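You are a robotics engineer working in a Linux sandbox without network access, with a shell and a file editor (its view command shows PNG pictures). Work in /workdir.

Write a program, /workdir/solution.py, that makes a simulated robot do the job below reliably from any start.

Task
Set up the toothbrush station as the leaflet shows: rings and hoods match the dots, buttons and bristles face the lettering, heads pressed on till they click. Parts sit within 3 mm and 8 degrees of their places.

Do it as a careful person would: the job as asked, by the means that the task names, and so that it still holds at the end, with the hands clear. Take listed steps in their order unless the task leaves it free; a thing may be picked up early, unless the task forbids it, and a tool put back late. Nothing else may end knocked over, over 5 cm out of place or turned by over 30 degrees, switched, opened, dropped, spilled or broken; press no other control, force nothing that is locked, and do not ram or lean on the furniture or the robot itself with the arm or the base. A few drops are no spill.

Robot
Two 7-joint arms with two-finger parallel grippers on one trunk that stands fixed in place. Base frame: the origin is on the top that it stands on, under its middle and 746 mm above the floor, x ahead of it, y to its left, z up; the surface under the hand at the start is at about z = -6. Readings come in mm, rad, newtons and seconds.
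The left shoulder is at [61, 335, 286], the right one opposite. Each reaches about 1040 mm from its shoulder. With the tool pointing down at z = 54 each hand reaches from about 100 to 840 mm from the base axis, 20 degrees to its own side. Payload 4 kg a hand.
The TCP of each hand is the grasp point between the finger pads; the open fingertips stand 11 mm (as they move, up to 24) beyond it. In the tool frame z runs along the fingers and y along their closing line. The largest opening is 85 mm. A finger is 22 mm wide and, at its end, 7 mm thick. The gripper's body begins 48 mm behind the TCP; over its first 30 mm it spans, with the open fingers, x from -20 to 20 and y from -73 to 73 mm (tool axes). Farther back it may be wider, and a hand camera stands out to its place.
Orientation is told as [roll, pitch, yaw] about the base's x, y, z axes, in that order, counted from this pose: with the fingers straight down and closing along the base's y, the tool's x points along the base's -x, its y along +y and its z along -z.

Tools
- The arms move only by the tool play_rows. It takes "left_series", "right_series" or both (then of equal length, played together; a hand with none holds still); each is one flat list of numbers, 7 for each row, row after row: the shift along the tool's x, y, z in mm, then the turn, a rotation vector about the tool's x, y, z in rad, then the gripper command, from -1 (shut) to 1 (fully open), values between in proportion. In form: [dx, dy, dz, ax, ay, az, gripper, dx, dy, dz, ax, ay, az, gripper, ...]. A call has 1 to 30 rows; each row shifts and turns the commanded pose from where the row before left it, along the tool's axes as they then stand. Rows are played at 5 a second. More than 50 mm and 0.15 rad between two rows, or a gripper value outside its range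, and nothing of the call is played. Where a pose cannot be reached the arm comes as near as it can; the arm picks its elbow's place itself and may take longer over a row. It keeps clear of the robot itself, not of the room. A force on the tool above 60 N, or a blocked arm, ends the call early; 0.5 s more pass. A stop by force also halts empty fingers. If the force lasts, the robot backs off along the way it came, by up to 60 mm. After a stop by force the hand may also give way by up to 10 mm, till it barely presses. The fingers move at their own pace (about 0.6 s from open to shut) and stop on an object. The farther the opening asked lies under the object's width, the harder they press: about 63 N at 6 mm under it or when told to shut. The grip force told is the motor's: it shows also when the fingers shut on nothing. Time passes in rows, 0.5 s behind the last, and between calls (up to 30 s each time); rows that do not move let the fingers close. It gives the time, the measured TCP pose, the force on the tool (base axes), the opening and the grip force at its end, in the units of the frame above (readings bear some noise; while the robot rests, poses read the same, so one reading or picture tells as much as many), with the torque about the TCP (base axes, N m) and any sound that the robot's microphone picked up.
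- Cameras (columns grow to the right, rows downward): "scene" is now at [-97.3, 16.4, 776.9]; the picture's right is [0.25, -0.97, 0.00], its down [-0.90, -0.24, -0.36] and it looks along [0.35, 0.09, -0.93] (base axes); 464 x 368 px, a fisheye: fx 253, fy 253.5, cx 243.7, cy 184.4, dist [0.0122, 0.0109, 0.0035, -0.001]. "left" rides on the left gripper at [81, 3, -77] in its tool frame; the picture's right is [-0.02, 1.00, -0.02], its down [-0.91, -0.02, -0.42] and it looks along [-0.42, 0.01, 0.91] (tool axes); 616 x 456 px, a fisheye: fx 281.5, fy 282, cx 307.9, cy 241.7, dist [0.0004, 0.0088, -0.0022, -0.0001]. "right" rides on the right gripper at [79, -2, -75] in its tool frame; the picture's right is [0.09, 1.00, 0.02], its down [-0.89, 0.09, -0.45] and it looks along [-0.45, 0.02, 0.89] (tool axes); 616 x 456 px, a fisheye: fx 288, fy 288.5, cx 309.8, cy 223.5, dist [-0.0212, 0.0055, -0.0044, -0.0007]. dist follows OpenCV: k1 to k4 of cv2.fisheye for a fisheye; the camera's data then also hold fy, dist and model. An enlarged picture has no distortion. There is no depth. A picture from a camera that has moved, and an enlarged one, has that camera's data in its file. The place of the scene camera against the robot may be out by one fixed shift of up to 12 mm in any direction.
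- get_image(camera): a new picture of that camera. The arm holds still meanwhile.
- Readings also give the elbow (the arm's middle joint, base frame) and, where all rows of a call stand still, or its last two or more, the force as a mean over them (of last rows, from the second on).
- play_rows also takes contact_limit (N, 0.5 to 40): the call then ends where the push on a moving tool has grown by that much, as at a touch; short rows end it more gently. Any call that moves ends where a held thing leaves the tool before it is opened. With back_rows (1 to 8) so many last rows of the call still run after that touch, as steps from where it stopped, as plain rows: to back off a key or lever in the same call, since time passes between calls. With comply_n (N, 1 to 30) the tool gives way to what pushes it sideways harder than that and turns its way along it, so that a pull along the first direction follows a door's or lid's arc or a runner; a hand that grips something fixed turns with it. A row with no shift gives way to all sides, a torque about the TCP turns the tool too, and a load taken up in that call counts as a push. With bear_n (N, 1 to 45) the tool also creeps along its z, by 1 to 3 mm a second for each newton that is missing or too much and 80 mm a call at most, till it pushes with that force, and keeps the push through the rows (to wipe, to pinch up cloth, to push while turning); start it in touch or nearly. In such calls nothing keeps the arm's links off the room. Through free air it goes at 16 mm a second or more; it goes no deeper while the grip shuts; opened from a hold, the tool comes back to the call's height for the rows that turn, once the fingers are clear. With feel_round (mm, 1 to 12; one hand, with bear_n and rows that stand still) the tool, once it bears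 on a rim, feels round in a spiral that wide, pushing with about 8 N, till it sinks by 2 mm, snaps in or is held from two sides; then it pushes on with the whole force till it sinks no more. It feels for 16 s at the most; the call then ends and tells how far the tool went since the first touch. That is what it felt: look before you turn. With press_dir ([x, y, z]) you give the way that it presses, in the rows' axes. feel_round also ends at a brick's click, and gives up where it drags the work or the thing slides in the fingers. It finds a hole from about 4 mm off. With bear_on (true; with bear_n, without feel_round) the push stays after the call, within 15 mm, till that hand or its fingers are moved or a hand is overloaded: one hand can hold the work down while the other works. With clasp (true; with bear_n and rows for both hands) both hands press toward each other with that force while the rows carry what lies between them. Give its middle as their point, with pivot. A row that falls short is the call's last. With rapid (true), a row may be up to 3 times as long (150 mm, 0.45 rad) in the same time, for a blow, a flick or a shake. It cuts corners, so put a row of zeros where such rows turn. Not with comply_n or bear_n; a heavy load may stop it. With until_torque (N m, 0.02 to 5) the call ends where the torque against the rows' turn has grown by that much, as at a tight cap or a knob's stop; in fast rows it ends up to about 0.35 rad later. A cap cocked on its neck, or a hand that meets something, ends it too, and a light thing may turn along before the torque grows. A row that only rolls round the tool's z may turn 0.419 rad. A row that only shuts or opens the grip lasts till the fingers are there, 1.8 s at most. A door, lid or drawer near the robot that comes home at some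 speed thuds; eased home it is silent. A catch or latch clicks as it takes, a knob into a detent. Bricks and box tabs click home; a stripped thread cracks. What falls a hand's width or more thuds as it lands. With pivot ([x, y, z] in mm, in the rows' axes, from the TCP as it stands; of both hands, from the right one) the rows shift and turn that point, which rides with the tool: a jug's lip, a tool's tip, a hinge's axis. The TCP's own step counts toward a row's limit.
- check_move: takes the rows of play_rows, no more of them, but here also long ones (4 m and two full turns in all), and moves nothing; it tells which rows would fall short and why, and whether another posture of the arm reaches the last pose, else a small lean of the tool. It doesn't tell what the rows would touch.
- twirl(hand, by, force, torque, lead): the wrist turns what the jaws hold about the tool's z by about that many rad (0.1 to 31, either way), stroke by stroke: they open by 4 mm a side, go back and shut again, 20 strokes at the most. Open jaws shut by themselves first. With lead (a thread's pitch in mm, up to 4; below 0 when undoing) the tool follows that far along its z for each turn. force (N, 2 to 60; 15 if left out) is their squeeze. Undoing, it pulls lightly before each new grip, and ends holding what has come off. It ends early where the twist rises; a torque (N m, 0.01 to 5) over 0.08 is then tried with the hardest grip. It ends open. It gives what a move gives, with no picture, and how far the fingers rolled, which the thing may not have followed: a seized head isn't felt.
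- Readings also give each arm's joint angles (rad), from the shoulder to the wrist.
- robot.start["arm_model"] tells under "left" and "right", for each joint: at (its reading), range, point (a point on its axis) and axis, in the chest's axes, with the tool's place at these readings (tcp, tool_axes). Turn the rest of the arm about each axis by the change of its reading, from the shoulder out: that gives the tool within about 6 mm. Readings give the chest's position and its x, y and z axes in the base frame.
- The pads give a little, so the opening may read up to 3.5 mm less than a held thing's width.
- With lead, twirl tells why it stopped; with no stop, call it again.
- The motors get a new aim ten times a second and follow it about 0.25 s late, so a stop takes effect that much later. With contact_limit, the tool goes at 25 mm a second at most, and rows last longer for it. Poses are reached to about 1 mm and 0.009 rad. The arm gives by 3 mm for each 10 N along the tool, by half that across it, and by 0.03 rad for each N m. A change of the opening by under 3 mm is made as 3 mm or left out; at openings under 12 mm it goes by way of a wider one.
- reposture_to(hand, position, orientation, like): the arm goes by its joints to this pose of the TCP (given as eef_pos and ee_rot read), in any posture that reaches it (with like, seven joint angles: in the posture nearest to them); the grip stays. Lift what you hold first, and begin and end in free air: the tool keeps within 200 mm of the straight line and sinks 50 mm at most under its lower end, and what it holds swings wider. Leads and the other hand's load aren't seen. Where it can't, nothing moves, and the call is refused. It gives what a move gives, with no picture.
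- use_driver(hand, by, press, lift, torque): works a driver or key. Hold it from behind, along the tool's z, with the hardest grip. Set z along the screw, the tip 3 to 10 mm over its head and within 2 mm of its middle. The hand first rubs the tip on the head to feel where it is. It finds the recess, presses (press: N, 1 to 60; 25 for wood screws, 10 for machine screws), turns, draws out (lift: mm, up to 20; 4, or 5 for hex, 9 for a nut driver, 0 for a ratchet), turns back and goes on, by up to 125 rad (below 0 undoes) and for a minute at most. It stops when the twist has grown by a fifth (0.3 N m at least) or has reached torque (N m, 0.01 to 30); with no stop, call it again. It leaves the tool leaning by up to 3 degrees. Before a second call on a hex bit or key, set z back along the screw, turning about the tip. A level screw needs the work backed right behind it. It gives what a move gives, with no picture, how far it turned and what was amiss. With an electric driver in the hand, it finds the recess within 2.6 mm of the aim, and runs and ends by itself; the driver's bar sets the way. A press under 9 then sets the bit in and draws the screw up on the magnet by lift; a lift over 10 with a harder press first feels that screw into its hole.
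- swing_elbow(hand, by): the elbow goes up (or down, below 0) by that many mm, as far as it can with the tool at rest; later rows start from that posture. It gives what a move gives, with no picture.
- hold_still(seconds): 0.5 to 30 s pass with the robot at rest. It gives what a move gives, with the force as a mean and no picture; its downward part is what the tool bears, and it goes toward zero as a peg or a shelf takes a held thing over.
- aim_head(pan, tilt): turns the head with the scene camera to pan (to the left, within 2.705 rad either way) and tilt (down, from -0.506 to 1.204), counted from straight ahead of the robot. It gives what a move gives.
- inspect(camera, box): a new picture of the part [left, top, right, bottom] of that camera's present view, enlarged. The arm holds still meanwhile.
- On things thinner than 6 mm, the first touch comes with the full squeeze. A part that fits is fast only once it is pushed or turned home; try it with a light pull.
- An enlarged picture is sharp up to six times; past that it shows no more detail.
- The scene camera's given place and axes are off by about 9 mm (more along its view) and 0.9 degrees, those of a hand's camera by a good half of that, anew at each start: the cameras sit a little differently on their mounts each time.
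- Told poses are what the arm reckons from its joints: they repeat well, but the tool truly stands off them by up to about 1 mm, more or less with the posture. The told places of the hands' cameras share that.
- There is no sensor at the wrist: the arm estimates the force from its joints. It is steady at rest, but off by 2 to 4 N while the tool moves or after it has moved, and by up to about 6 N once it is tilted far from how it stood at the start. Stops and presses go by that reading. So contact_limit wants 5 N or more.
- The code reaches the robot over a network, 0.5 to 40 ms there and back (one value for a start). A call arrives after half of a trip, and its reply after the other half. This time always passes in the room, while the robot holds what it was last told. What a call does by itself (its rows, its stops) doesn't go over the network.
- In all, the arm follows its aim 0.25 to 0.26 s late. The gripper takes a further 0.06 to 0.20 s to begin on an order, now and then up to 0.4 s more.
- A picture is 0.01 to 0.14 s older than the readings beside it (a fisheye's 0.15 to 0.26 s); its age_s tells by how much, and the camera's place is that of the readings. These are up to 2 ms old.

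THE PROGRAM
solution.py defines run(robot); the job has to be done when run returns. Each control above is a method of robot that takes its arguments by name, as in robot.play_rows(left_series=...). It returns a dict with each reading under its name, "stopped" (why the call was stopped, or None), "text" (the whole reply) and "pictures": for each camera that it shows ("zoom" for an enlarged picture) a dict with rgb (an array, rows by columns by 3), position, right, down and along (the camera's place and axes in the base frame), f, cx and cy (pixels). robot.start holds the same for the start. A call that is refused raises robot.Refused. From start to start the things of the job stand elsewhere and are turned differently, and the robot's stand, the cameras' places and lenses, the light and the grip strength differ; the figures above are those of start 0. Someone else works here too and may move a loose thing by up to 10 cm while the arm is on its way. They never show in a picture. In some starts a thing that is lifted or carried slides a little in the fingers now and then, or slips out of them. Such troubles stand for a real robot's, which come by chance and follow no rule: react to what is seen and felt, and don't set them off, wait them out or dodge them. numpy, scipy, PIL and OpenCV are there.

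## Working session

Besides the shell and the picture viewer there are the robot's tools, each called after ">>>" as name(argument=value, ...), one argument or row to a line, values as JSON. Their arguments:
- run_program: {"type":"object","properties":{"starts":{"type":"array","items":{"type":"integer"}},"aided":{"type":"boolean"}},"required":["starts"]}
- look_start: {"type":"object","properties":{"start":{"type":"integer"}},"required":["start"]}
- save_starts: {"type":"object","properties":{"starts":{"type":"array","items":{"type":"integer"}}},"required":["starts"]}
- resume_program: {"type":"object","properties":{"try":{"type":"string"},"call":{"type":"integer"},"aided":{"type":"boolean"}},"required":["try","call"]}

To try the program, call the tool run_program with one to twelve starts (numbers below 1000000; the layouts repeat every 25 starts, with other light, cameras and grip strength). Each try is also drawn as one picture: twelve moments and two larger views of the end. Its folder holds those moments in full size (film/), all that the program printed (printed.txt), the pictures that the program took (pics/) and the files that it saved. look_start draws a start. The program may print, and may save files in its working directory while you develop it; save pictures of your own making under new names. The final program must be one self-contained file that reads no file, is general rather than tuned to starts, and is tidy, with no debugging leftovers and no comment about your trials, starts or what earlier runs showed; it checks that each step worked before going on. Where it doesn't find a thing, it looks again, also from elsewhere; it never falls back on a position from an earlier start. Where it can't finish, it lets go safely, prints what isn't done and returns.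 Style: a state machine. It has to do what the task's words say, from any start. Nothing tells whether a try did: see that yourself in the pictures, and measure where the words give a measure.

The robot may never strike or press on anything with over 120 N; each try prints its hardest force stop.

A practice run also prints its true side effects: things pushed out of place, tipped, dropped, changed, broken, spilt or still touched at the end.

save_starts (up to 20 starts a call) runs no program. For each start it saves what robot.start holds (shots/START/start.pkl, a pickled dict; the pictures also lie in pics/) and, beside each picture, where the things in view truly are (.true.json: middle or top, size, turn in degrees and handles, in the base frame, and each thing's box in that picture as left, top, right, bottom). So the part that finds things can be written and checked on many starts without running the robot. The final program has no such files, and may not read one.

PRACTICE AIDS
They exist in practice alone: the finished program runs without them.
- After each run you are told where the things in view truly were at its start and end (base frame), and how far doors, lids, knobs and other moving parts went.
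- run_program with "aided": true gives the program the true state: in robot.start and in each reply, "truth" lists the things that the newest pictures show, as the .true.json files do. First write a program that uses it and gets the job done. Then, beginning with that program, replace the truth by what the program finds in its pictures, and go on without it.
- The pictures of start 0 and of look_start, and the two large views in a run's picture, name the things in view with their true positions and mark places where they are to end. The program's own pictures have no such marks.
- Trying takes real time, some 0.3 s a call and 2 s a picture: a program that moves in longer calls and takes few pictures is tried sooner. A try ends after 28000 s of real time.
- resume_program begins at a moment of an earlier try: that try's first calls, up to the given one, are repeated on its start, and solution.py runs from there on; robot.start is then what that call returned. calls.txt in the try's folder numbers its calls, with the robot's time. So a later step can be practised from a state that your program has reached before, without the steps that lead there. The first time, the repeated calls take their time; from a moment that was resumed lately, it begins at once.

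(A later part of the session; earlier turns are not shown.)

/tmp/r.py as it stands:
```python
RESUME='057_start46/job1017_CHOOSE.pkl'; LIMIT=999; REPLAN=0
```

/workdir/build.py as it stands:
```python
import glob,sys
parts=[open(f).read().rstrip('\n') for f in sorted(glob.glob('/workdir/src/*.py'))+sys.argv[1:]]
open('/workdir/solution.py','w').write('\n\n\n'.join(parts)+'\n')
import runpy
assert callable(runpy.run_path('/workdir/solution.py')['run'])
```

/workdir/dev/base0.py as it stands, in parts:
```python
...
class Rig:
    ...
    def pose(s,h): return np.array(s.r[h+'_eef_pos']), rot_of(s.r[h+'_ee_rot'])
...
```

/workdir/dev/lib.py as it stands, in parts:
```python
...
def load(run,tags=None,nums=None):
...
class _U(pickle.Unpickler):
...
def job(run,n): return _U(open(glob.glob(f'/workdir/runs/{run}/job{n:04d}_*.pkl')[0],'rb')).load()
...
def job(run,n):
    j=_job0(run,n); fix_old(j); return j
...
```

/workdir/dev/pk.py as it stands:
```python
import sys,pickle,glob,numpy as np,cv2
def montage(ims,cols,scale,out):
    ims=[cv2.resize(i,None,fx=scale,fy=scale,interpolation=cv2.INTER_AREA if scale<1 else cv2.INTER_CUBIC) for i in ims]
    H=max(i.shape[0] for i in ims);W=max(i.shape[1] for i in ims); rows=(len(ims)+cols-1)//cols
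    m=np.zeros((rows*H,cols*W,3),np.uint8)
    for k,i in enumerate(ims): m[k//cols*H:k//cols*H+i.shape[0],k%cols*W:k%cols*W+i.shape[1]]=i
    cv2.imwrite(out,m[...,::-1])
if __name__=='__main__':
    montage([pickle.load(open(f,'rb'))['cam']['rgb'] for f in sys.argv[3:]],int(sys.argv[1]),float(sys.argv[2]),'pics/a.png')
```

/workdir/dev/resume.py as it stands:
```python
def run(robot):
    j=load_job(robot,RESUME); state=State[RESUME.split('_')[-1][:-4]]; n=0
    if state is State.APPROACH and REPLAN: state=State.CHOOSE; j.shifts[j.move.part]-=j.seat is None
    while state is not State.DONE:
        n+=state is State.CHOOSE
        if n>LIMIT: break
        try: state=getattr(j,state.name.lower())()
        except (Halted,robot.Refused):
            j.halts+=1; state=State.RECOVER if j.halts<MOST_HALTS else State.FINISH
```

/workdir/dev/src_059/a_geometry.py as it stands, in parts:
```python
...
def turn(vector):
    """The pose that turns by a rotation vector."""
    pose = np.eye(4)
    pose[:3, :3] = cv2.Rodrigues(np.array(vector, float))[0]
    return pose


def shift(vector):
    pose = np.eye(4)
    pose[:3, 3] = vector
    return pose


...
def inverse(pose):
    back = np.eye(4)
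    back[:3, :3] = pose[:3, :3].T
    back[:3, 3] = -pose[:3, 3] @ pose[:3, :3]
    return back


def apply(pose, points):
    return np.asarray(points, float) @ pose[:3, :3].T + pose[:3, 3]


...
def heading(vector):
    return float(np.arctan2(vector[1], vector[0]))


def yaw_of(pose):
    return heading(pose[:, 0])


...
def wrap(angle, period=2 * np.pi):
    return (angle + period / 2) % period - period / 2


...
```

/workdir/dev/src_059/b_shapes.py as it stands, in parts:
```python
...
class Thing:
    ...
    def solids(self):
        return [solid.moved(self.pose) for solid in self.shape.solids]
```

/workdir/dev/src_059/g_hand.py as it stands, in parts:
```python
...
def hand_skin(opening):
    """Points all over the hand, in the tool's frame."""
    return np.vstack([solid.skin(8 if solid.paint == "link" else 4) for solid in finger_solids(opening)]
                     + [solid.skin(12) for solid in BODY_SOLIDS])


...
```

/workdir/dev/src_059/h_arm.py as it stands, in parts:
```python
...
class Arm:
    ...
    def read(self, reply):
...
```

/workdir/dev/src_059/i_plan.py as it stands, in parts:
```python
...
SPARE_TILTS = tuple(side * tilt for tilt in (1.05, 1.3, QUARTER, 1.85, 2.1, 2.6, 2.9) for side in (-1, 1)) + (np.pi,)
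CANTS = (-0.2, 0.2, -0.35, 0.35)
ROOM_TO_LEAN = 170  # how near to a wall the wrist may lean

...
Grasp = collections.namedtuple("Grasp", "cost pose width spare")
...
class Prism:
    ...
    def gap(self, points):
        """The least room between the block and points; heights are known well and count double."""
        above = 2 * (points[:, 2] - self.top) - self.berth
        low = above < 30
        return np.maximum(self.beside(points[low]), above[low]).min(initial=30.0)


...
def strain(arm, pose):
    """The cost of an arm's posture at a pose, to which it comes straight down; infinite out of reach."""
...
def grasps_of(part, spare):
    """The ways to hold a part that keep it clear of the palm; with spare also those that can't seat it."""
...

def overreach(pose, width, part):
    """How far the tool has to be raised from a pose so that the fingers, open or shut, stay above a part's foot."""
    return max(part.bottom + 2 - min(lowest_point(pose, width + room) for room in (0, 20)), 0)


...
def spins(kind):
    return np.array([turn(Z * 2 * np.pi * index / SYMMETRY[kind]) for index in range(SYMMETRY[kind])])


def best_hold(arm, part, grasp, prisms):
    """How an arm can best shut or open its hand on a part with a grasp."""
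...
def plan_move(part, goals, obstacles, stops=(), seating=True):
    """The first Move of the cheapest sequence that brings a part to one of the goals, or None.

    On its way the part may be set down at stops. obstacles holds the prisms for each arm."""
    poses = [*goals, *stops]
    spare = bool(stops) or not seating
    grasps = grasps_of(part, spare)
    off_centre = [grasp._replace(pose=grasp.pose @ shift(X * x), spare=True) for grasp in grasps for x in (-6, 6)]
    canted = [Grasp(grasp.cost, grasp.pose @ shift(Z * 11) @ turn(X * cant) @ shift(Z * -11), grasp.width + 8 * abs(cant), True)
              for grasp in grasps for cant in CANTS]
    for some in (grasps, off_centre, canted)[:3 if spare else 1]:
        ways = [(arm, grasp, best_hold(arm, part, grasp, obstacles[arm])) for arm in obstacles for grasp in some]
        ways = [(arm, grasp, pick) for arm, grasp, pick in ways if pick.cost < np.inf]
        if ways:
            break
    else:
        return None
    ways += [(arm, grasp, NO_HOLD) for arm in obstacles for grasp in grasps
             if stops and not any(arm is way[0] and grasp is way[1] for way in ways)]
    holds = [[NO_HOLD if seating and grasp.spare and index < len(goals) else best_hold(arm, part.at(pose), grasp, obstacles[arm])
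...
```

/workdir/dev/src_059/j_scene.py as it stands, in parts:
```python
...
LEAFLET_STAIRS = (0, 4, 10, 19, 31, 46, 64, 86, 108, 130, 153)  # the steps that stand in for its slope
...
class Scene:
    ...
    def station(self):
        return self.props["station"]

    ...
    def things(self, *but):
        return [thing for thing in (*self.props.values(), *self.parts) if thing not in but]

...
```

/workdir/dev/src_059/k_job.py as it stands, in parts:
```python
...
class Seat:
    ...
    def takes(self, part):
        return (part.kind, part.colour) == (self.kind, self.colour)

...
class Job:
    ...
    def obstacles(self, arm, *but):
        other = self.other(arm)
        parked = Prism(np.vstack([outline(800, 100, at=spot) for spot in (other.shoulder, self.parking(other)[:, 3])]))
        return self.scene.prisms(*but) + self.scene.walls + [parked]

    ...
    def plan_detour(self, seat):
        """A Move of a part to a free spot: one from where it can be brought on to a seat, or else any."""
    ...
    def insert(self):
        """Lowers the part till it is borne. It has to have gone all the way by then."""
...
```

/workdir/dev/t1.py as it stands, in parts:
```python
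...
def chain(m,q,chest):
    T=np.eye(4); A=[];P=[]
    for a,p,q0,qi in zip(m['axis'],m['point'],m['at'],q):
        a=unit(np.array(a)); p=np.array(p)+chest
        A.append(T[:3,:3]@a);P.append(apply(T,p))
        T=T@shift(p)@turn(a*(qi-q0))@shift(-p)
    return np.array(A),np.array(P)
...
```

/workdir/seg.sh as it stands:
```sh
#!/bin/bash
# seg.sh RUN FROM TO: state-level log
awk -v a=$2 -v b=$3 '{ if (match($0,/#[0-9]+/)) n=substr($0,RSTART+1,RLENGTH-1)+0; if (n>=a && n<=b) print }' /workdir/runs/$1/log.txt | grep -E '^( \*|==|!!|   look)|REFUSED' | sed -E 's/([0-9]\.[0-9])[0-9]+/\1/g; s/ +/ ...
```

```bash
cd /workdir && cat dev/t70.py; grep -n "LEAFLET" src/*.py; sed -n '/def prisms/,/def risk/p' src/j_scene.py; sed -n '/def free_poses/,/^    def [a-eg-z]/p' src/j_scene.py
```

```text
from t50 import *
from t19 import dry
j=job('037_start81',last[6][1]); j.shifts.clear()
sc=j.scene; ring=[p for p in sc.parts if str(p)=='blue ring'][0]; ring.pose=standing((226,-241,sc.table))
for a in j.arms:
  O=j.obstacles(a,*sc.parts)
  for g in grasps_of(ring,False)[:5]:
    res=collections.Counter()
    for sp in spins('ring'):
        pose=ring.pose@sp@g.pose; pose=shift(Z*overreach(pose,g.width,ring))@pose
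        pts=apply(pose,hand_skin(round(g.width+7)))
        res[(bool(strain(a,pose)<99),tuple(i-len(O) for i,p in enumerate(O) if p.gap(pts)<1.5))]+=1
    print(a.name,a.shoulder,g.pose[:3,2],dict(res))
print([(i-len(O),p.centre.round(),round(p.top)) for i,p in enumerate(O) if norm(p.centre-(226,-241))<260])
src/j_scene.py:4:LEAFLET_STAIRS = (0, 4, 10, 19, 31, 46, 64, 86, 108, 130, 153)  # the steps that stand in for its slope
src/j_scene.py:51:                           for front, back in zip(LEAFLET_STAIRS, LEAFLET_STAIRS[1:])]
    def prisms(self, *but):
        """The room that a hand has to keep out of."""
        prisms = [Prism(solid.points, 7) for solid in self.robot]
        for thing in self.things(*but):
            if thing.kind == "leaflet":
                prisms += [Prism(thing.point(corners((-212, 212), (front, 188), [4 + 1.73 * back])), min(front / 8, 6))
                           for front, back in zip(LEAFLET_STAIRS, LEAFLET_STAIRS[1:])]
            else:
                prisms += [Prism(solid.points) for solid in thing.solids()]
        return prisms

    def courses(self, start, goal):
        """Points to go by from a start to a goal: none, or such that lead along the station's front or back."""
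        (start_x, *_), (goal_x, *_) = apply(inverse(self.station.pose), [start, goal])
        yield ()
        for y in (-110, 115):
            via = apply(self.station.pose, [(np.clip(start_x, -215, 215), y, 0), (goal_x, y, 0)])
            yield from (via, via[1:])

    def risk(self, poses, body):
    def free_poses(self, part, sides):
        """Poses of a part resting on these sides, at a few places on the table with room round them."""
        plane = grid(np.arange(150, 500, 20), np.arange(-460, 400, 20), self.table)
        room = np.min([-self.top.beside(plane) - 50]
                      + [prism.beside(plane) - min(prism.top, 300) / 6 for prism in self.prisms(part)], 0)
        rests = [resting(part, side).pose for side in sides]
        return [standing(plane[index], yaw) @ rest for index in peaks(room, 5, 25, 5) for rest in rests
                for yaw in np.arange(0, 6.2 / (SYMMETRY[part.kind] if abs(rest[2, 2]) > 0.9 else 1), np.pi / 6)]

    def taken(self, thing):
```

```bash
cd /workdir/dev && cat > t72.py <<'E'
exec(open('lib.py').read())
j=job('059_start101',1017); sc=j.scene
p=[p for p in sc.parts if str(p)=='blue hood'][0]; lf=sc.props['leaflet']
print('in leaflet frame',apply(inverse(lf.pose),p.middle), 'yaw rel',np.degrees(yaw_of(p.pose)-yaw_of(lf.pose)), p.pose)
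for a in j.arms:
  O=j.obstacles(a,p)
  for g in grasps_of(p,True):
    h=best_hold(a,p,g,O)
    if h.cost<np.inf: print(a.name,round(g.width,1),g.pose[:3,3],g.pose[:3,2],round(h.cost,1))
seat=[s for s in j.seats if s.takes(p)][0]
t=time.time(); print([m and (m.cost,m.goal) for m in j.plan_detour(seat)],time.time()-t, j.shifts[p], seat.tries)
E
python t72.py
```

```text
Traceback (most recent call last):
  File "/workdir/dev/t72.py", line 3, in <module>
    p=[p for p in sc.parts if str(p)=='blue hood'][0]; lf=sc.props['leaflet']
      ~~~~~~~~~~~~~~~~~~~~~~~~~~~~~~~~~~~~~~~~~~~~^^^
IndexError: list index out of range
```

```bash
cd /workdir/dev && sed -i "s/^j=job('059_start101',1017)/j=_U(open('..\/runs\/059_start101\/job1017_CHOOSE.pkl','rb')).load()/" t72.py && python t72.py
```

```text
in leaflet frame [-32.03 -16.09  14.53] yaw rel 259.23396300289846 [[  -0.95    0.3     0.    447.85]
 [   0.3     0.95    0.   -167.41]
 [   0.      0.     -1.     26.81]
 [   0.      0.      0.      1.  ]]
[None, None] 3.7929537296295166 0 1
```

```bash
cd /workdir/dev && cat > t73.py <<'E'
exec(open('lib.py').read())
j=_U(open('../runs/059_start101/job1017_CHOOSE.pkl','rb')).load(); sc=j.scene
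p=[p for p in sc.parts if str(p)=='blue hood'][0]; lf=sc.props['leaflet']
names=['robot']*len(sc.robot)
for t in sc.things(p):
    names+= [f'lf{f}' for f in LEAFLET_STAIRS[:-1]] if t.kind=='leaflet' else [t.kind]*len(t.solids())
names+=['wall']*len(sc.walls)+['parked']
print('hood in station',apply(inverse(sc.station.pose),p.middle))
a=j.arms[1]; O=j.obstacles(a,p)
for g in grasps_of(p,True):
    for sp in spins('hood'):
        pose=p.pose@sp@g.pose
        if abs(pose[2,1])>0.36 or pose[2,2]>-0.55: continue
        lack=overreach(pose,g.width,p); pose=shift(Z*lack)@pose
        pts=apply(pose,hand_skin(round(g.width+7)))
        gaps={}
        for n,q in zip(names,O):
            gp=q.gap(pts)
            if gp<1.5: gaps[n]=min(gaps.get(n,9),round(gp))
        print(round(g.width),'az',round(np.degrees(wrap(heading(pose[:3,0])-yaw_of(lf.pose)))),'tilt',round(-np.arcsin(pose[2,0]),2),'z',round(pose[2,3]-sc.table),'str',round(strain(a,pose),1),gaps)
E
python t73.py
```

```text
hood in station [-12.51 170.92  14.53]
23 az 79 tilt 0.79 z 24 str inf {'lf0': -5, 'lf4': -25, 'lf10': -56, 'lf19': -78, 'lf31': -78, 'lf46': -73, 'lf64': -65, 'lf86': -55, 'lf108': -44, 'lf130': -33}
23 az -101 tilt 0.79 z 24 str 3.7 {'station': -30, 'handle': -12, 'head': -7, 'hood': -8, 'ring': -9}
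23 az 79 tilt -0.79 z 24 str inf {'head': -5, 'hood': -8, 'ring': -7, 'handle': -10}
23 az -101 tilt -0.79 z 24 str inf {'lf4': -3, 'lf10': -20, 'lf19': -30, 'lf31': -71, 'lf46': -73, 'lf64': -64, 'lf86': -54, 'lf108': -44, 'lf130': -34}
23 az 79 tilt 0.54 z 26 str 2.5 {'lf4': 1, 'lf10': -11, 'lf19': -30, 'lf31': -74, 'lf46': -73, 'lf64': -65, 'lf86': -54, 'lf108': -44, 'lf130': -33}
23 az -101 tilt 0.54 z 26 str 2.9 {'lf0': 0, 'handle': -11, 'head': -6, 'hood': -9, 'ring': -8}
23 az 79 tilt -0.54 z 26 str 4.9 {'lf0': 0, 'head': -2, 'hood': -8}
23 az -101 tilt -0.54 z 26 str 4.2 {'lf4': 0, 'lf10': -11, 'lf19': -16, 'lf31': -28, 'lf46': -55, 'lf64': -50, 'lf86': -39, 'lf108': -43, 'lf130': -33}
23 az 79 tilt 0.24 z 27 str 1.9 {'lf19': -5, 'lf31': -8, 'lf46': -63, 'lf64': -56, 'lf86': -35, 'lf108': -14}
23 az -101 tilt 0.24 z 27 str 2.0 {'lf0': 0, 'handle': 1}
23 az 79 tilt -0.24 z 27 str 1.9 {'lf0': 0, 'lf64': -4}
23 az -101 tilt -0.24 z 27 str 3.3 {'lf19': -6, 'lf31': -3, 'lf46': -27, 'lf64': -19}
23 az 79 tilt -0.0 z 26 str 1.0 {'lf0': 1, 'lf46': -20, 'lf64': -28, 'lf86': -7}
23 az -101 tilt -0.0 z 26 str 1.8 {'lf0': 1, 'lf46': -6}
19 az -11 tilt 0.79 z 24 str 3.1 {'lf0': -9, 'lf4': -7, 'lf10': -12, 'lf19': -13, 'lf31': -15, 'lf46': -8}
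19 az 169 tilt 0.79 z 24 str 3.0 {'lf0': -9, 'lf4': -21, 'lf10': -19, 'lf19': -28, 'lf31': -36, 'lf46': -35, 'lf64': -18}
19 az -11 tilt -0.79 z 24 str 4.6 {'lf0': -9, 'lf4': -9, 'lf10': -19, 'lf19': -29, 'lf31': -36, 'lf46': -35, 'lf64': -18}
19 az 169 tilt -0.79 z 24 str inf {'lf0': -9, 'lf4': -7, 'lf10': -13, 'lf19': -13, 'lf31': -15, 'lf46': -8}
19 az -11 tilt 0.54 z 27 str 2.6 {'lf0': -7, 'lf4': -9, 'lf10': -4, 'lf19': -11, 'lf31': -11, 'lf46': -10}
19 az 169 tilt 0.54 z 27 str 2.5 {'lf0': -7, 'lf4': -9, 'lf10': -7, 'lf19': -22, 'lf31': -25, 'lf46': -32, 'lf64': -15}
19 az -11 tilt -0.54 z 27 str 4.0 {'lf0': -7, 'lf4': -9, 'lf10': -8, 'lf19': -22, 'lf31': -27, 'lf46': -32, 'lf64': -15}
19 az 169 tilt -0.54 z 27 str 4.3 {'lf0': -7, 'lf4': -9, 'lf10': -4, 'lf19': -11, 'lf31': -10, 'lf46': -11}
19 az -11 tilt 0.24 z 27 str 1.9 {'lf0': -6, 'lf4': -9, 'lf10': -4, 'lf19': -11, 'lf31': -12, 'lf46': -12, 'lf64': -1}
19 az 169 tilt 0.24 z 27 str 1.9 {'lf0': -7, 'lf4': -9, 'lf10': -4, 'lf19': -18, 'lf31': -19, 'lf46': -22, 'lf64': -10}
19 az -11 tilt -0.24 z 27 str 3.1 {'lf0': -7, 'lf4': -9, 'lf10': -4, 'lf19': -18, 'lf31': -20, 'lf46': -21, 'lf64': -10}
19 az 169 tilt -0.24 z 27 str 2.0 {'lf0': -6, 'lf4': -9, 'lf10': -4, 'lf19': -11, 'lf31': -13, 'lf46': -12, 'lf64': -1}
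19 az -11 tilt -0.0 z 26 str 1.5 {'lf0': -7, 'lf4': -9, 'lf10': -4, 'lf19': -14, 'lf31': -15, 'lf46': -16, 'lf64': -6}
19 az 169 tilt -0.0 z 26 str 1.0 {'lf0': -7, 'lf4': -9, 'lf10': -4, 'lf19': -14, 'lf31': -15, 'lf46': -15, 'lf64': -6}
30 az 119 tilt 0.79 z 24 str inf {'lf0': -6, 'lf4': -26, 'lf10': -56, 'lf19': -82, 'lf31': -79, 'lf46': -73, 'lf64': -65, 'lf86': -54, 'lf108': -44, 'lf130': -33}
30 az -61 tilt 0.79 z 24 str inf {'station': -24, 'lf0': -2, 'lf4': -4, 'lf10': 1, 'handle': -13, 'head': -8, 'hood': -8, 'ring': -10}
30 az 119 tilt -0.79 z 24 str inf {'lf0': -2, 'lf4': -4, 'lf10': 1, 'handle': -10, 'head': -6, 'hood': -8, 'ring': -7}
30 az -61 tilt -0.79 z 24 str inf {'lf0': -3, 'lf4': -7, 'lf10': -22, 'lf19': -37, 'lf31': -63, 'lf46': -73, 'lf64': -64, 'lf86': -55, 'lf108': -44, 'lf130': -33}
30 az 119 tilt 0.54 z 26 str 2.5 {'lf0': -4, 'lf4': -5, 'lf10': -10, 'lf19': -31, 'lf31': -78, 'lf46': -72, 'lf64': -65, 'lf86': -55, 'lf108': -44, 'lf130': -34}
30 az -61 tilt 0.54 z 26 str inf {'lf0': -1, 'lf4': -5, 'lf10': 0, 'handle': -10, 'head': -3, 'hood': -7, 'ring': -6}
30 az 119 tilt -0.54 z 26 str inf {'lf0': -1, 'lf4': -5, 'lf10': 0, 'head': -2, 'hood': -5}
30 az -61 tilt -0.54 z 26 str inf {'lf0': -4, 'lf4': -5, 'lf10': -10, 'lf19': -26, 'lf31': -30, 'lf46': -45, 'lf64': -42, 'lf86': -35, 'lf108': -32, 'lf130': -34}
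30 az 119 tilt 0.24 z 27 str 1.9 {'lf0': -5, 'lf4': -4, 'lf10': -3, 'lf19': -17, 'lf31': -16, 'lf46': -55, 'lf64': -47, 'lf86': -32, 'lf108': -15}
30 az -61 tilt 0.24 z 27 str inf {'lf0': -5, 'lf4': -4, 'lf10': 1, 'lf19': -2}
30 az 119 tilt -0.24 z 27 str inf {'lf0': -5, 'lf4': -4, 'lf10': 1, 'lf19': -2, 'lf64': -1}
30 az -61 tilt -0.24 z 27 str inf {'lf0': -5, 'lf4': -4, 'lf10': -3, 'lf19': -17, 'lf31': -16, 'lf46': -24, 'lf64': -15}
30 az 119 tilt -0.0 z 26 str 0.8 {'lf0': -6, 'lf4': -3, 'lf10': 1, 'lf19': -10, 'lf31': -3, 'lf46': -21, 'lf64': -22, 'lf86': -1}
30 az -61 tilt -0.0 z 26 str inf {'lf0': -6, 'lf4': -3, 'lf10': 1, 'lf19': -10, 'lf31': -4, 'lf46': -5}
30 az 39 tilt 0.79 z 24 str 2.8 {'lf0': -8, 'lf4': -26, 'lf10': -56, 'lf19': -68, 'lf31': -73, 'lf46': -72, 'lf64': -65, 'lf86': -54, 'lf108': -44, 'lf130': -34}
30 az -141 tilt 0.79 z 24 str 2.7 {'station': 1, 'lf0': -8, 'lf4': -9, 'lf10': -6, 'lf19': 0, 'beaker': -4}
30 az 39 tilt -0.79 z 24 str 4.2 {'lf0': -8, 'lf4': -10, 'lf10': -6, 'lf19': 0}
30 az -141 tilt -0.79 z 24 str 4.2 {'lf0': -8, 'lf4': -12, 'lf10': -22, 'lf19': -38, 'lf31': -51, 'lf46': -57, 'lf64': -46, 'lf86': -51, 'lf108': -44, 'lf130': -34}
30 az 39 tilt 0.54 z 26 str 2.4 {'lf0': -8, 'lf4': -11, 'lf10': -12, 'lf19': -31, 'lf31': -55, 'lf46': -54, 'lf64': -56, 'lf86': -47, 'lf108': -26, 'lf130': -5}
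30 az -141 tilt 0.54 z 26 str 2.3 {'lf0': -6, 'lf4': -10, 'lf10': -7, 'lf19': -3}
30 az 39 tilt -0.54 z 26 str 3.3 {'lf0': -7, 'lf4': -10, 'lf10': -7, 'lf19': -2}
30 az -141 tilt -0.54 z 26 str 3.5 {'lf0': -8, 'lf4': -11, 'lf10': -11, 'lf19': -30, 'lf31': -35, 'lf46': -43, 'lf64': -29, 'lf86': -13, 'lf108': -9, 'lf130': -5}
30 az 39 tilt 0.24 z 27 str 1.9 {'lf0': -10, 'lf4': -11, 'lf10': -8, 'lf19': -22, 'lf31': -23, 'lf46': -33, 'lf64': -23, 'lf86': -15, 'lf108': 1}
30 az -141 tilt 0.24 z 27 str 1.9 {'lf0': -8, 'lf4': -11, 'lf10': -6, 'lf19': -9, 'lf31': -7}
30 az 39 tilt -0.24 z 27 str 2.1 {'lf0': -8, 'lf4': -11, 'lf10': -6, 'lf19': -9, 'lf31': -6}
30 az -141 tilt -0.24 z 27 str 2.3 {'lf0': -10, 'lf4': -11, 'lf10': -9, 'lf19': -22, 'lf31': -25, 'lf46': -25, 'lf64': -13}
30 az 39 tilt -0.0 z 26 str 1.1 {'lf0': -10, 'lf4': -11, 'lf10': -6, 'lf19': -14, 'lf31': -15, 'lf46': -20, 'lf64': -3}
30 az -141 tilt -0.0 z 26 str 1.2 {'lf0': -10, 'lf4': -11, 'lf10': -6, 'lf19': -14, 'lf31': -16, 'lf46': -11}
```

```bash
cd /workdir && cat dev/ed.py && python - <<'E'
import sys; sys.path.insert(0,'dev')
p='src/i_plan.py'; s=open(p).read()
s=s.replace('''CANTS = (-0.2, 0.2, -0.35, 0.35)
''','''# What is tried on the grasps, row after row, where a part is hard to get at (offset, cant, pitch).
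VARIATIONS = ([(offset, 0, 0) for offset in (-6, 6)],
              [(0, cant, 0) for cant in (-0.2, 0.2, -0.35, 0.35)],
              [(offset, 0, pitch) for offset in (-6, -2, 2, 6) for pitch in (-0.12, 0.12)])
''')
s=s.replace('''    off_centre = [grasp._replace(pose=grasp.pose @ shift(X * x), spare=True) for grasp in grasps for x in (-6, 6)]
    canted = [Grasp(grasp.cost, grasp.pose @ shift(Z * 11) @ turn(X * cant) @ shift(Z * -11), grasp.width + 8 * abs(cant), True)
              for grasp in grasps for cant in CANTS]
    for some in (grasps, off_centre, canted)[:3 if spare else 1]:
''','''    variants = ([varied(grasp, *variation) for grasp in grasps for variation in row] for row in VARIATIONS if spare)
    for some in itertools.chain([grasps], variants):
''')
s=s.replace('''def overreach(pose, width, part):''','''def varied(grasp, offset, cant, pitch):
    """A grasp shifted along the pads and tipped about their ends."""
    pose = grasp.pose @ shift((offset, 0, 11)) @ turn(X * cant + Y * pitch) @ shift(Z * -11)
    return Grasp(grasp.cost, pose, grasp.width + 8 * abs(cant), True)


def overreach(pose, width, part):''')
open(p,'w').write(s)
E
cd dev && python t72.py; cat t65.py; cat t19.py | head -60
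```

```text
def sub(f,a,b):
    f='/workdir/'+f; s=open(f).read(); assert s.count(a)==1,(f,a,s.count(a)); open(f,'w').write(s.replace(a,b))
def between(f,a,b,new):
    f='/workdir/'+f; s=open(f).read(); i=s.index(a); j=s.index(b,i) if b else len(s); open(f,'w').write(s[:i]+new+s[j:])
in leaflet frame [-32.03 -16.09  14.53] yaw rel 259.23396300289846 [[  -0.95    0.3     0.    447.85]
 [   0.3     0.95    0.   -167.41]
 [   0.      0.     -1.     26.81]
 [   0.      0.      0.      1.  ]]
[(np.float64(44.97524409813755), array([[   0.  ,    1.  ,    0.  ,  390.  ],
       [   1.  ,   -0.  ,   -0.  , -460.  ],
       [   0.  ,    0.  ,   -1.  ,   26.85],
       [   0.  ,    0.  ,    0.  ,    1.  ]])), (np.float64(12.766480993574719), array([[ -0.5 ,  -0.87,   0.  , 150.  ],
       [ -0.87,   0.5 ,  -0.  , -60.  ],
       [  0.  ,  -0.  ,  -1.  ,  26.85],
       [  0.  ,   0.  ,   0.  ,   1.  ]]))] 26.580259799957275 0 1
from t50 import *
from t19 import dry
import copy
rng=np.random.default_rng(int(sys.argv[1])); N=int(sys.argv[2])
tot=0; hard=0
for k in map(int,sys.argv[3:]):
    r,n=last[k]; j=job(r,n); j.shifts.clear(); j.views=[]
    for s in j.seats: s.tries=0
    for step in range(45):
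        for s in j.seats: s.inspected=True
        j.examined=set(j.scene.parts); j.surveys=99
        st=j.choose(); m=j.move
        if st.name!='APPROACH': break
        p=m.part
        if j.seat and p.kind not in('handle','head'):
            P=p.pose; sc=j.scene
            low=[Prism(s.points) for t in sc.things(p) for s in t.solids()]+[Prism(s.points) for s in sc.robot if s.points[:,2].min()<p.top]
            for _ in range(N):
                a=rng.uniform(0,6.283); d=rng.uniform(50,100)
                p.pose=at_height(shift((d*np.cos(a),d*np.sin(a),0))@P,sc.table)
                pts=np.vstack([s.skin(4) for s in p.solids()])
                if lean_of(P)>0.1 or sc.top.beside(p.middle)>-30 or any(q.beside(pts).min()<0.5 for q in low): continue
                tot+=1
                if next(j.plan_seating(j.seat),None) and (p.kind!='beaker' or j.can_pick(p,np.inf)): continue
                hard+=1
                j2=copy.deepcopy(j); s2=j2.seats[j.seats.index(j.seat)]; log=[]; t=time.time()
                for _ in range(9):
                    o,left=dry(j2,1,False); log+=[x.split('/')[0] for x in o]
                    if not o or all(s.part for s in j2.seats if s.kind==p.kind): break
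                ok=all(s.part for s in j2.seats if s.kind==p.kind)
                near=sorted([(round(float(min(Prism(s.points).beside(pts).min() for s in t.solids()))),str(t)) for t in sc.things(p)]+[(round(float(Prism(s.points).beside(pts).min())),s.paint) for s in sc.robot])[:2]
                if not ok or any('DET' in x for x in log): print(k,r,step,'ok' if ok else 'FAIL',p,p.middle.round(),near,[x for x in log if 'DET' in x],flush=True)
            p.pose=P
        m.part.pose=m.goal
        if j.seat: j.seat.part=m.part
print('total',tot,'hard',hard)
from lib import *
def ps(P): return '(%.0f %.0f %.0f %.0f° lean %.0f)'%(*P[:3,3],np.degrees(yaw_of(P)),np.degrees(lean_of(P)))
def dry(j,most=30,show=True):
    out=[]
    for k in range(most):
        for s in j.seats: s.inspected=True
        j.examined=set(j.scene.parts); j.surveys=99
        t=time.time(); r=j.choose(); m=j.move
        if r.name!='APPROACH': break
        tw=j.scene.rack_of(m.part.at(m.goal)) is not None
        out.append('%s%s:%s%.0f/%.1f,%.1f[%.0fs]'%('' if j.seat else 'TW-' if tw else 'DET-',m.part.kind,m.arm.name[0],m.cost-5,np.pi-lean_of(m.pick),np.pi-lean_of(m.goal@m.grasp),time.time()-t)+('' if j.seat or tw else ps(m.goal)))
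        m.part.pose=m.goal
        if j.seat: j.seat.part=m.part
    left=[str(s) for s in j.seats if not s.part]
    if show: print(' '.join(out).replace('[0s]',''),'LEFT',left)
    return out,left
def first(run): return job(run,min(int(f.split('job')[-1][:4]) for f in glob.glob(f'/workdir/runs/{run}/job*')))
if __name__=='__main__':
    for a in sys.argv[1:]:
        run,_,n=a.partition(':'); print(a); j=job(run,int(n)) if n else first(run); j.shifts.clear(); j.pressing=()
        for s in j.seats: s.tries=0
        for a in j.arms: a.failed=[]
        dry(j)
```

```bash
cd /workdir && cat res.sh; cat dev/hook.py | head -120
```

```text
#!/bin/bash
# res.sh RUN CALL [number of CHOOSE states to run]
cd /workdir; f=$(ls runs/$1/job$(printf %04d $2)_*.pkl | head -1); echo "RESUME='${f#runs/}'; LIMIT=${3:-999}; REPLAN=${4:-0}" > /tmp/r.py; cat /tmp/r.py
python build.py /tmp/r.py dev/resume.py dev/hook.py; rm -f log.txt
import pickle,time
_LOG=open('log.txt','w'); _N=[0,0]
np.set_printoptions(precision=2,suppress=True,linewidth=200)
def log(*a): print(*a,file=_LOG,flush=True)
class Spy:
    def __init__(s,robot):
        s._r=robot; s.start=robot.start; s.Refused=robot.Refused; s.truth=robot.start.get('truth')
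    def __getattr__(s,k):
        f=getattr(s._r,k)
        def g(**kw):
            try: r=f(**kw)
            except s.Refused as e:
                log('   REFUSED',k,e); raise
            _N[0]+=1; s.last=r
            if r.get('pictures'): s.truth=r.get('truth')
            if k=='inspect' and kw['camera']=='scene': pickle.dump(r['pictures']['zoom'],open('s%04d.pkl'%_N[0],'wb'))
            h=kw.get('hand') or ('left' if 'left_series' in kw else 'right')
            ex=[l for l in r['text'].split('\n') if l and not l.startswith(('t:','left_','right_','chest','head pan','left joints','right joints'))]
            if h+'_eef_pos' in r:
                o={a:b for a,b in kw.items() if 'series' not in a and a not in('position','orientation','like','hand')}
                log('   #%d %.1f'%(_N[0],r['t']),k[:4],len(kw.get(h+'_series',[]))//7,o or '',h[0],r[h+'_eef_pos'],r[h+'_ee_rot'],'F',r[h+'_ft_force'],'Tz',r[h+'_ft_torque'][2],'o',r[h+'_opening'],r[h+'_gripper_force'],'q',np.round(r[h+'_joint angles'],1).tolist(),r['stopped'] or '',ex or '',('E',r[h+'_elbow']) if _N[0]<20 else '')
            elif k=='check_move' and 'every row' not in r['text']: log('   #%d'%_N[0],r['text'][:400])
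            return r
        return g
_look=Arm.look
def _spy_look(self,points):
    v=_look(self,points); r=self.robot.last; c=dict(r['pictures']['zoom']); v.number=_N[0]
    c['rgb']=cv2.imencode('.png',c['rgb'])[1]
    pickle.dump(dict(cam=c,hand=self.name,pose=self.pose,opening=self.opening,truth=r.get('truth'),correction=self.camera.correction,bias=self.camera.bias,white=self.camera.white,tag=getattr(self,'tag','')),open('v%04d.pkl'%_N[0],'wb'))
    log('   look #%d'%_N[0],getattr(self,'tag',''))
    return v
Arm.look=_spy_look
def _ps(P): return '(%.1f %.1f %.1f | %.1f° lean %.1f°)'%(*P[:3,3],np.degrees(yaw_of(P)),np.degrees(lean_of(P)))
_J=[None]
def _vs(th):
    c=[t for t in (_J[0].robot.truth or []) if t['name'].endswith(str(th))]
    if not c: return ''
    t=min(c,key=lambda t:norm(th.middle-t['centre']))
    if norm(th.middle-t['centre'])>20 and th.kind in('head','handle','beaker'): return ''
    return ' TRUTH-err %s %.1f° tilt %s'%(np.round(th.middle-t['centre'],1),np.degrees(wrap(yaw_of(th.pose)-np.radians(t['yaw']),2*np.pi/SYMMETRY[th.kind]))*(SYMMETRY[th.kind]<3),t['tilt'])
def _wrap(name):
    f=getattr(Job,name)
    def g(self):
        _J[0]=self
        for a in self.arms: a.tag=name.upper()+(' '+self.move.part.kind if self.move else '')
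        log('>>',name.upper(),'#%d'%_N[0]); t=time.process_time()
        K=self.scene.things() if self.scene else []; U=self.unexamined() if self.scene else []; H=self.held; P=None if H is None else self.place; I=[(s,s.part) for s in self.seats if s.part and not s.inspected]
        try: r=f(self)
        except Exception as e: log('!! EXC',name,'#%d'%_N[0],type(e).__name__,[l for l in str(e).split('\n') if not l.startswith(('t:','left_','right_','chest','head pan','left joints','right joints'))]); raise
        m=self.move
        try:
          if name in('find','search'):
              for th in self.scene.things() if self.scene else ():
                  if th not in K: log(' =' if self.surveys==1 and name=='find' else '!! found' if th in self.scene.parts else ' =',th,_ps(th.pose),np.round(th.scale,3) if th not in self.scene.parts else '',_vs(th))
              for kind,colour in self.missing() if self.scene else ():
                  log('!! missing',kind,colour,[(t['centre'],t['tilt']) for t in self.robot.truth or [] if t['name'].endswith((colour+' ' if colour else '')+kind) and all(norm(p.middle-t['centre'])>10 for p in self.scene.parts)])
          if name=='locate' and self.scene: log(' = located',_ps(self.scene.station.pose),self.scene.station.scale,[a.name for a in self.workers])
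          if name=='choose' and r.name in('APPROACH','WRENCH'): log('==','#%d'%_N[0],m.part,'' if self.seat else 'WRENCH !!' if m.brace else 'TWIST' if self.scene.rack_of(m.part.at(m.goal)) else 'DETOUR !!',m.arm.name,'cost %.1f'%m.cost,'tilt %.2f %.2f'%(np.pi-lean_of(m.pick),np.pi-lean_of(m.goal@m.grasp)),'w %.1f'%m.width,m.opening,'grasp',m.grasp[:3,3],_ps(m.part.pose),'cpu %.1f'%(time.process_time()-t))
          if name=='examine': log(' * examine',[(_ps(p.pose),_vs(p)) for p in U[:1]],'rack',_ps(self.scene.props['rack'].pose) if 'rack' in self.scene.props else '')
          if name=='aim':
              D=self.held; log(' * aim',m.part,'foot',(D-H)[:3,3],'rot',np.degrees(rotvec(D@inverse(H))),_AG[0],_vs(m.part),'goal',(self.goal-m.goal)[:3,3])
          if name in('insert','press'): log(' *',name,m.part,(m.arm.pose-P)[:3,3],r.name,'clicks',m.arm.clicks)
          if name=='inspect':
              for s,p in I:
                  G=s.goal(self.scene.station); log(' * inspect',p,'OK' if s.part else 'BAD !!',p.middle-p.at(G).middle,'%.1f° lean %.1f°'%(np.degrees(wrap(yaw_of(p.pose)-yaw_of(G),2*np.pi/SYMMETRY[p.kind])),np.degrees(lean_of(p.pose))),getattr(p,'ag',0),_vs(p))
          if r.name in('SEARCH','RECOVER','SURVEY') and name!='prepare' or (name,r.name) in(('verify','INSPECT'),('insert','AIM'),('approach','CHOOSE')): log('!!',name,'->',r.name,'#%d'%_N[0],m and m.part,[str(p) for p in self.lost])
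          if name in('choose','aim','press','inspect','search','recover'):
              R=self.robot; self.robot=None
              for a in self.arms: a.robot=None
              try: open('job%04d_%s.pkl'%(_N[0],r.name),'wb').write(_dumps(self))
              finally:
                  self.robot=R
                  for a in self.arms: a.robot=R
        except Exception:
          import traceback; log('!! HOOK',traceback.format_exc())
        return r
    setattr(Job,name,g)
import io
class _P(pickle.Pickler):
    def persistent_id(s,o):
        if isinstance(o,type) and globals().get(o.__name__) is o: return o.__name__
class _U(pickle.Unpickler):
    def persistent_load(s,n): return globals()[n]
def _dumps(o): b=io.BytesIO(); _P(b).dump(o); return b.getvalue()
if 'Job' in globals():
    for _s in State:
        if hasattr(Job,_s.name.lower()): _wrap(_s.name.lower())
    _fr=Scene.find_rack
    def _fr2(self,*a):
        o=self.props.get('rack'); _fr(self,*a); n=self.props.get('rack'); log(' * rack',n and _ps(n.pose),'SAME' if n is o else '')
    Scene.find_rack=_fr2
    _track=Scene.track
    def _tr(self,th,*a,**k):
        P=th.pose; r=_track(self,th,*a,**k); log(' * track',th,r,(th.pose-P)[:3,3],'%.1f°'%np.degrees(wrap(yaw_of(th.pose)-yaw_of(P))),_AG[0],_vs(th)); return r
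    Scene.track=_tr
if 'run' in globals(): run2=run
def run(robot):
    robot=Spy(robot); t0=time.time()
    try: run2(robot)
    except Exception:
        import traceback; print(traceback.format_exc()[-300:]); log(traceback.format_exc())
    log('wall',time.time()-t0,'cpu',time.process_time())
def fix_old(j):
    if j.scene and not hasattr(j,'workers'):
        j.workers=j.arms; s=j.scene; s.walls=[]
        c=s.top.centre if hasattr(s,'top') else None
        y=yaw_of(s.station.pose)
        s.lay_top(s.station.pose@shift(Y*60) if c is None else standing((*c,s.table),y+wrap(heading(s.top.axes[:,0])-y,QUARTER)))
        for a in j.arms: a.walls=s.walls
def load_job(robot,path):
    j=_U(open('/workdir/runs/'+path,'rb')).load(); j.robot=robot; fix_old(j)
    for a in j.arms: a.robot=robot; a.read(robot.start); a.aim=a.pose if norm((a.aim-a.pose)[:3,3])>14 else a.aim
    _N[0]=int(path.split('job')[-1][:4])
    return j
_play=Arm.play
def _pl(self,rows,goal,**o):
    r=_play(self,rows,goal,**o)
    if norm(np.array(rows).ravel())>0: log('     err',self.name[0],self.tag.replace(' ','_'),len(rows),'feel' if o else 'move',int(r),*np.round((self.pose-goal)[:3,3],1),*np.round(rotvec(self.pose@inverse(goal))*1000))
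    return r
Arm.play=_pl
```

```bash
cd /workdir && ./res.sh 059_start101 1017
```

```text
RESUME='059_start101/job1017_CHOOSE.pkl'; LIMIT=999; REPLAN=0
```

>>> resume_program(
  try="059_start101",
  call=1017,
)

```text
start 101: the program ran to its end; ended at 1824 s after 64 calls; force stops 0; side effects: none; picture: runs/060_start101/film.png
truly, at the start (base frame, mm): toothbrush handle middle [320.0, 260.0, 85.0], turned 82.0 degrees; red ring middle [362.0, -560.0, 2.0], turned -165.0 degrees; red hood middle [388.0, -364.0, 12.0], turned 164.0 degrees; toothbrush handle middle [312.0, 204.0, 85.0], turned 28.0 degrees; toothbrush handle middle [305.0, 148.0, 85.0], turned -5.0 degrees; green hood middle [389.0, -228.0, 12.0], turned -145.0 degrees; toothbrush handle middle [297.0, 92.0, 85.0], turned 82.0 degrees; blue ring middle [394.0, -425.0, 2.0], turned -150.0 degrees; blue hood middle [199.0, -358.0, 12.0], turned 49.0 degrees; rinsing beaker middle [437.0, 271.0, 37.0], turned -148.0 degrees; rinsing beaker middle [390.0, 73.0, 37.0], turned -105.0 degrees; floss tray middle [409.0, -485.0, 15.0], turned -158.0 degrees; sand timer middle [411.0, 176.0, 34.0], turned -159.0 degrees; brush head middle [277.0, -417.0, 47.0], turned -78.0 degrees; brush head middle [270.0, -446.0, 47.0], turned -102.0 degrees; brush head middle [249.0, -503.0, 47.0], turned -88.0 degrees
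truly, at the end (base frame, mm): toothbrush handle middle [316.0, -84.0, 91.0], turned -98.0 degrees; red ring middle [316.0, -84.0, 143.0], turned -82.0 degrees; red hood middle [312.0, -84.0, 215.0], turned 81.0 degrees; toothbrush handle middle [309.0, -135.0, 91.0], turned -99.0 degrees; yellow ring middle [308.0, -134.0, 143.0], turned 179.0 degrees; yellow hood middle [304.0, -134.0, 214.0], turned -98.0 degrees; toothbrush handle middle [293.0, -234.0, 91.0], turned -98.0 degrees; green ring middle [301.0, -184.0, 143.0], turned -24.0 degrees; green hood middle [-29.0, -64.0, 12.0], turned -36.0 degrees; toothbrush handle middle [300.0, -184.0, 91.0], turned -100.0 degrees; blue ring middle [293.0, -235.0, 143.0], turned -99.0 degrees; blue hood middle [288.0, -233.0, 214.0], turned -99.0 degrees; rinsing beaker middle [298.0, -21.0, 49.0], turned 173.0 degrees; rinsing beaker middle [256.0, -289.0, 49.0], turned -84.0 degrees; floss tray middle [244.0, -120.0, 27.0], turned -99.0 degrees; sand timer middle [230.0, -221.0, 46.0], turned 177.0 degrees
The toothbrush station is set up.
```

```bash
cd /workdir && ./seg.sh 060_start101 1017 1090 200; grep -E "^   #10(1[89]|2[0-9]|3[0-2]) " runs/060_start101/log.txt | cut -c1-190; ls runs/060_start101/film
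```

```text
== #1017 blue hood DETOUR !! right cost 45.0 tilt 0.1 0.1 w 22.6 37 grasp [-7.6 0. 2.3] (447.8 -167.4 26.8 | 162.3° lean 180.0°) cpu 21.9
#1021 !! approach -> SEARCH #1021 blue hood ['blue hood']
#1024 #1027 #1031 #1035 !! found blue hood (358.3 -244.5 7.1 | -118.5° lean 89.8°) 
== #1035 blue hood DETOUR !! right cost 27.0 tilt 0.2 0.2 w 29.1 43 grasp [17.6 -3.3 14.5] (358.3 -244.5 7.1 | -118.5° lean 89.8°) cpu 17.3
#1037  * track blue hood True [-0.4 0. 0.0] 1.0° [0.8 0.8] 
#1039  * track blue hood True [ 0.0 -0.0 0.0] -0.7° [0.9 0.9] 
#1047 #1048  * aim blue hood foot [0.0 0.3 0.0] rot [-0.0 -0.2 -0.3] [0.9 0.4] goal [0. 0. 0.]
 * insert blue hood [0.5 0.4 0.1] RELEASE clicks 0
#1053  * track blue hood True [ 0.6 0.2 -0.0] 0.5° [0.9 0.9] 
== #1053 blue hood right cost 13.2 tilt 0.7 0.8 w 22.6 37 grasp [-15.1 -0. 26.1] (397.9 -447.1 7.0 | -119.5° lean 90.2°) cpu 0.0
#1055  * track blue hood True [ 0.7 -0.0 -0. ] -0.1° [0.8 0.8] 
#1057  * track blue hood True [-0.0 -0.1 0.1] 0.3° [0.8 0.7 ] 
#1066 #1067  * aim blue hood foot [ 0.5 0.5 -0.1] rot [-0.0 0.5 -0.2] [0.9 0.4 ] goal [ 0.4 -0.6 0. ]
 * insert blue hood [0.5 1.6 0.5] RELEASE clicks 0
#1072  * track blue hood True [-0.1 0.4 -0. ] -0.3° [0.9 0.7] 
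#1076 #1079  * inspect blue hood OK [ 0.8 -0.4 0. ] -1.3° lean 0.0° [0.8 0.8 ] 
   #1018 1708.1 play 1  r [182.8, -161.2, 329.6] [0.004, -0.204, 0.21] F [-1.2, 2.3, 0.0] Tz -0.05 o 37.2 0.1 q [1.3, -0.4, 0.0, 2.1, 0.2, 1.3, 2.1]   
   #1019 1710.8 repo 0  r [440.5, -165.4, 329.7] [-0.005, -0.118, -0.309] F [-0.6, 1.5, 0.5] Tz 0.04 o 37.2 0.0 q [0.5, 0.2, 0.0, 1.6, 0.1, 1.3, 2.3]   
   #1020 1712.6 play 6  r [440.8, -165.4, 168.8] [0.002, -0.122, -0.311] F [-1.4, 3.2, 0.7] Tz -0.06 o 37.2 0.0 q [0.5, 0.4, -0.0, 1.9, 0.1, 0.8, 2.3]   
   #1022 1714.0 play 4  r [440.0, -165.2, 329.5] [0.002, -0.122, -0.309] F [0.4, 2.5, -0.4] Tz 0.03 o 37.2 0.1 q [0.4, 0.2, -0.0, 1.6, 0.1, 1.3, 2.3]   
   #1023 1715.9 play 7  r [381.2, -107.4, 279.7] [-0.003, 0.101, -0.543] F [-2.0, 2.0, 3.2] Tz -0.22 o 85.2 0.1 q [0.5, 0.3, -0.1, 1.6, -0.1, 1.3, 2.1]   
   #1025 1716.8 play 2  r [381.3, -107.5, 329.6] [0.0, 0.1, -0.543] F [-0.5, 1.3, 0.1] Tz -0.3 o 85.2 0.1 q [0.5, 0.2, -0.1, 1.5, -0.1, 1.4, 2.1]   
   #1026 1719.9 play 13  r [467.4, -8.5, 281.0] [-0.001, -0.101, -1.569] F [-1.6, 2.2, 1.5] Tz 0.24 o 85.2 0.0 q [0.8, 0.6, 0.1, 1.2, 0.0, 1.5, 0.9]   
   #1028 1720.9 play 2  r [467.0, -8.4, 329.7] [0.0, -0.101, -1.569] F [-0.4, 3.2, 1.0] Tz -0.12 o 85.2 0.1 q [0.8, 0.6, 0.2, 1.0, -0.0, 1.6, 0.9]   
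   #1029 1725.1 repo 0  r [445.1, -185.2, 329.3] [0.002, 0.417, -2.944] F [-0.5, 3.0, -0.3] Tz -0.05 o 85.2 0.0 q [0.5, -0.0, 0.1, 1.9, 0.1, 0.9, -0.3]   
   #1030 1726.4 play 4  r [444.9, -185.0, 273.4] [0.002, 0.417, -2.943] F [0.6, 2.4, 1.6] Tz 0.01 o 85.2 0.1 q [0.5, 0.0, 0.1, 2.0, 0.1, 0.7, -0.3]   
   #1032 1727.3 play 2  r [445.0, -185.5, 330.0] [0.002, 0.417, -2.943] F [1.3, 4.1, -0.3] Tz -0.42 o 85.2 0.0 q [0.5, -0.0, 0.1, 1.9, 0.1, 0.9, -0.3]   
00_0s.png
01_47s.png
02_104s.png
03_155s.png
04_265s.png
05_423s.png
06_593s.png
07_928s.png
08_1094s.png
09_1286s.png
10_1580s.png
11_1824s.png
```

```bash
cd /workdir/dev && cat > t74.py <<'E'
exec(open('lib.py').read())
for run,nums in (('059_start101',range(960,1050)),('060_start101',None)):
  for v in load(run,nums=nums):
    print(run[:3],v.number,v.tag,[(t['name'][:1],np.round(t['centre']).tolist()) for t in v.truth or [] if t['name'] in('green hood','blue hood')])
E
python t74.py; grep -E "^   #10(3[3-9]|4[0-9]) " ../runs/060_start101/log.txt | cut -c1-170
```

```text
059 966 AIM hood []
059 967 AIM hood []
059 972 VERIFY hood []
059 976 APPROACH hood []
059 978 APPROACH hood []
059 986 AIM hood []
059 987 AIM hood []
059 992 VERIFY hood []
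059 994 APPROACH hood []
059 996 APPROACH hood []
059 1004 AIM hood []
059 1005 AIM hood []
059 1010 VERIFY hood []
059 1014 INSPECT []
059 1017 INSPECT []
059 1021 SEARCH []
059 1024 SEARCH []
059 1028 SEARCH []
059 1032 SEARCH []
059 1036 SEARCH []
059 1040 SEARCH []
059 1044 SEARCH []
059 1048 SEARCH []
060 1021 APPROACH hood []
060 1024 SEARCH hood []
060 1027 SEARCH hood []
060 1031 SEARCH hood []
060 1035 SEARCH hood []
060 1037 APPROACH hood []
060 1039 APPROACH hood []
060 1047 AIM hood []
060 1048 AIM hood []
060 1053 VERIFY hood []
060 1055 APPROACH hood []
060 1057 APPROACH hood []
060 1066 AIM hood []
060 1067 AIM hood []
060 1072 VERIFY hood []
060 1076 INSPECT hood []
060 1079 INSPECT hood []
   #1033 1731.6 repo 0  r [463.5, -256.4, 329.7] [-0.002, 0.096, 1.944] F [-0.5, 2.2, 1.7] Tz -0.11 o 85.2 0.0 q [0.3, 0.2, 0.0, 1.5, 0.1, 1.4, -1.5]   
   #1034 1732.9 play 4  r [463.3, -256.3, 279.4] [-0.002, 0.096, 1.946] F [-1.2, 2.5, 0.8] Tz 0.22 o 85.2 0.1 q [0.3, 0.3, 0.0, 1.7, 0.1, 1.2, -1.5]   
   #1036 1753.9 play 11  r [354.7, -259.3, 147.5] [0.002, -0.27, 2.642] F [-0.7, 2.0, 1.3] Tz -0.18 o 42.8 0.1 q [-0.1, 0.4, -0.2, 2.0, -0.1, 1.0, -0.6]   
   #1038 1755.9 play 7  r [354.0, -259.0, 48.0] [0.003, -0.274, 2.658] F [-0.6, 1.7, 1.8] Tz 0.0 o 42.8 0.1 q [-0.1, 0.6, -0.2, 2.1, -0.0, 0.7, -0.6]   
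   #1040 1756.8 play 1  r [354.1, -259.1, 48.2] [0.003, -0.274, 2.658] F [-0.4, 1.9, 1.8] Tz 0.04 o 42.8 0.1 q [-0.1, 0.6, -0.2, 2.1, -0.0, 0.7, -0.6]   
   #1041 1758.3 play 5 {'contact_limit': 8} r [353.8, -259.2, 24.6] [0.005, -0.276, 2.658] F [-0.5, 1.1, 1.9] Tz -0.13 o 42.8 0.1 q [-0.1, 0.7, -0.2, 2.1, -0.0, 0.6, -0.6
   #1042 1759.2 play 1  r [353.9, -259.2, 24.6] [0.004, -0.276, 2.658] F [-0.4, 1.1, 2.1] Tz -0.12 o 29.2 18.7 q [-0.1, 0.7, -0.2, 2.1, -0.0, 0.6, -0.6]   
   #1043 1760.5 play 4  r [354.3, -259.6, 54.6] [0.004, -0.272, 2.66] F [-0.3, 0.6, 1.3] Tz -0.31 o 29.2 19.2 q [-0.1, 0.6, -0.2, 2.1, -0.0, 0.7, -0.6]   
   #1045 1764.4 play 15  r [393.1, -461.8, 90.6] [-0.007, -0.272, 2.622] F [-2.9, 2.9, 2.1] Tz -0.21 o 29.2 19.4 q [-0.5, 0.6, -0.1, 1.8, 0.0, 1.0, -0.2]   
   #1046 1765.7 play 4  r [392.6, -461.8, 69.9] [-0.005, -0.272, 2.621] F [0.5, 1.5, 0.7] Tz 0.09 o 29.2 19.1 q [-0.5, 0.7, -0.1, 1.9, 0.0, 0.9, -0.2]   
   #1049 1766.8 play 1  r [392.7, -461.8, 70.0] [0.001, -0.267, 2.611] F [-0.7, 2.5, -0.2] Tz 0.11 o 29.2 18.9 q [-0.5, 0.7, -0.1, 1.9, 0.1, 0.9, -0.2]   
```

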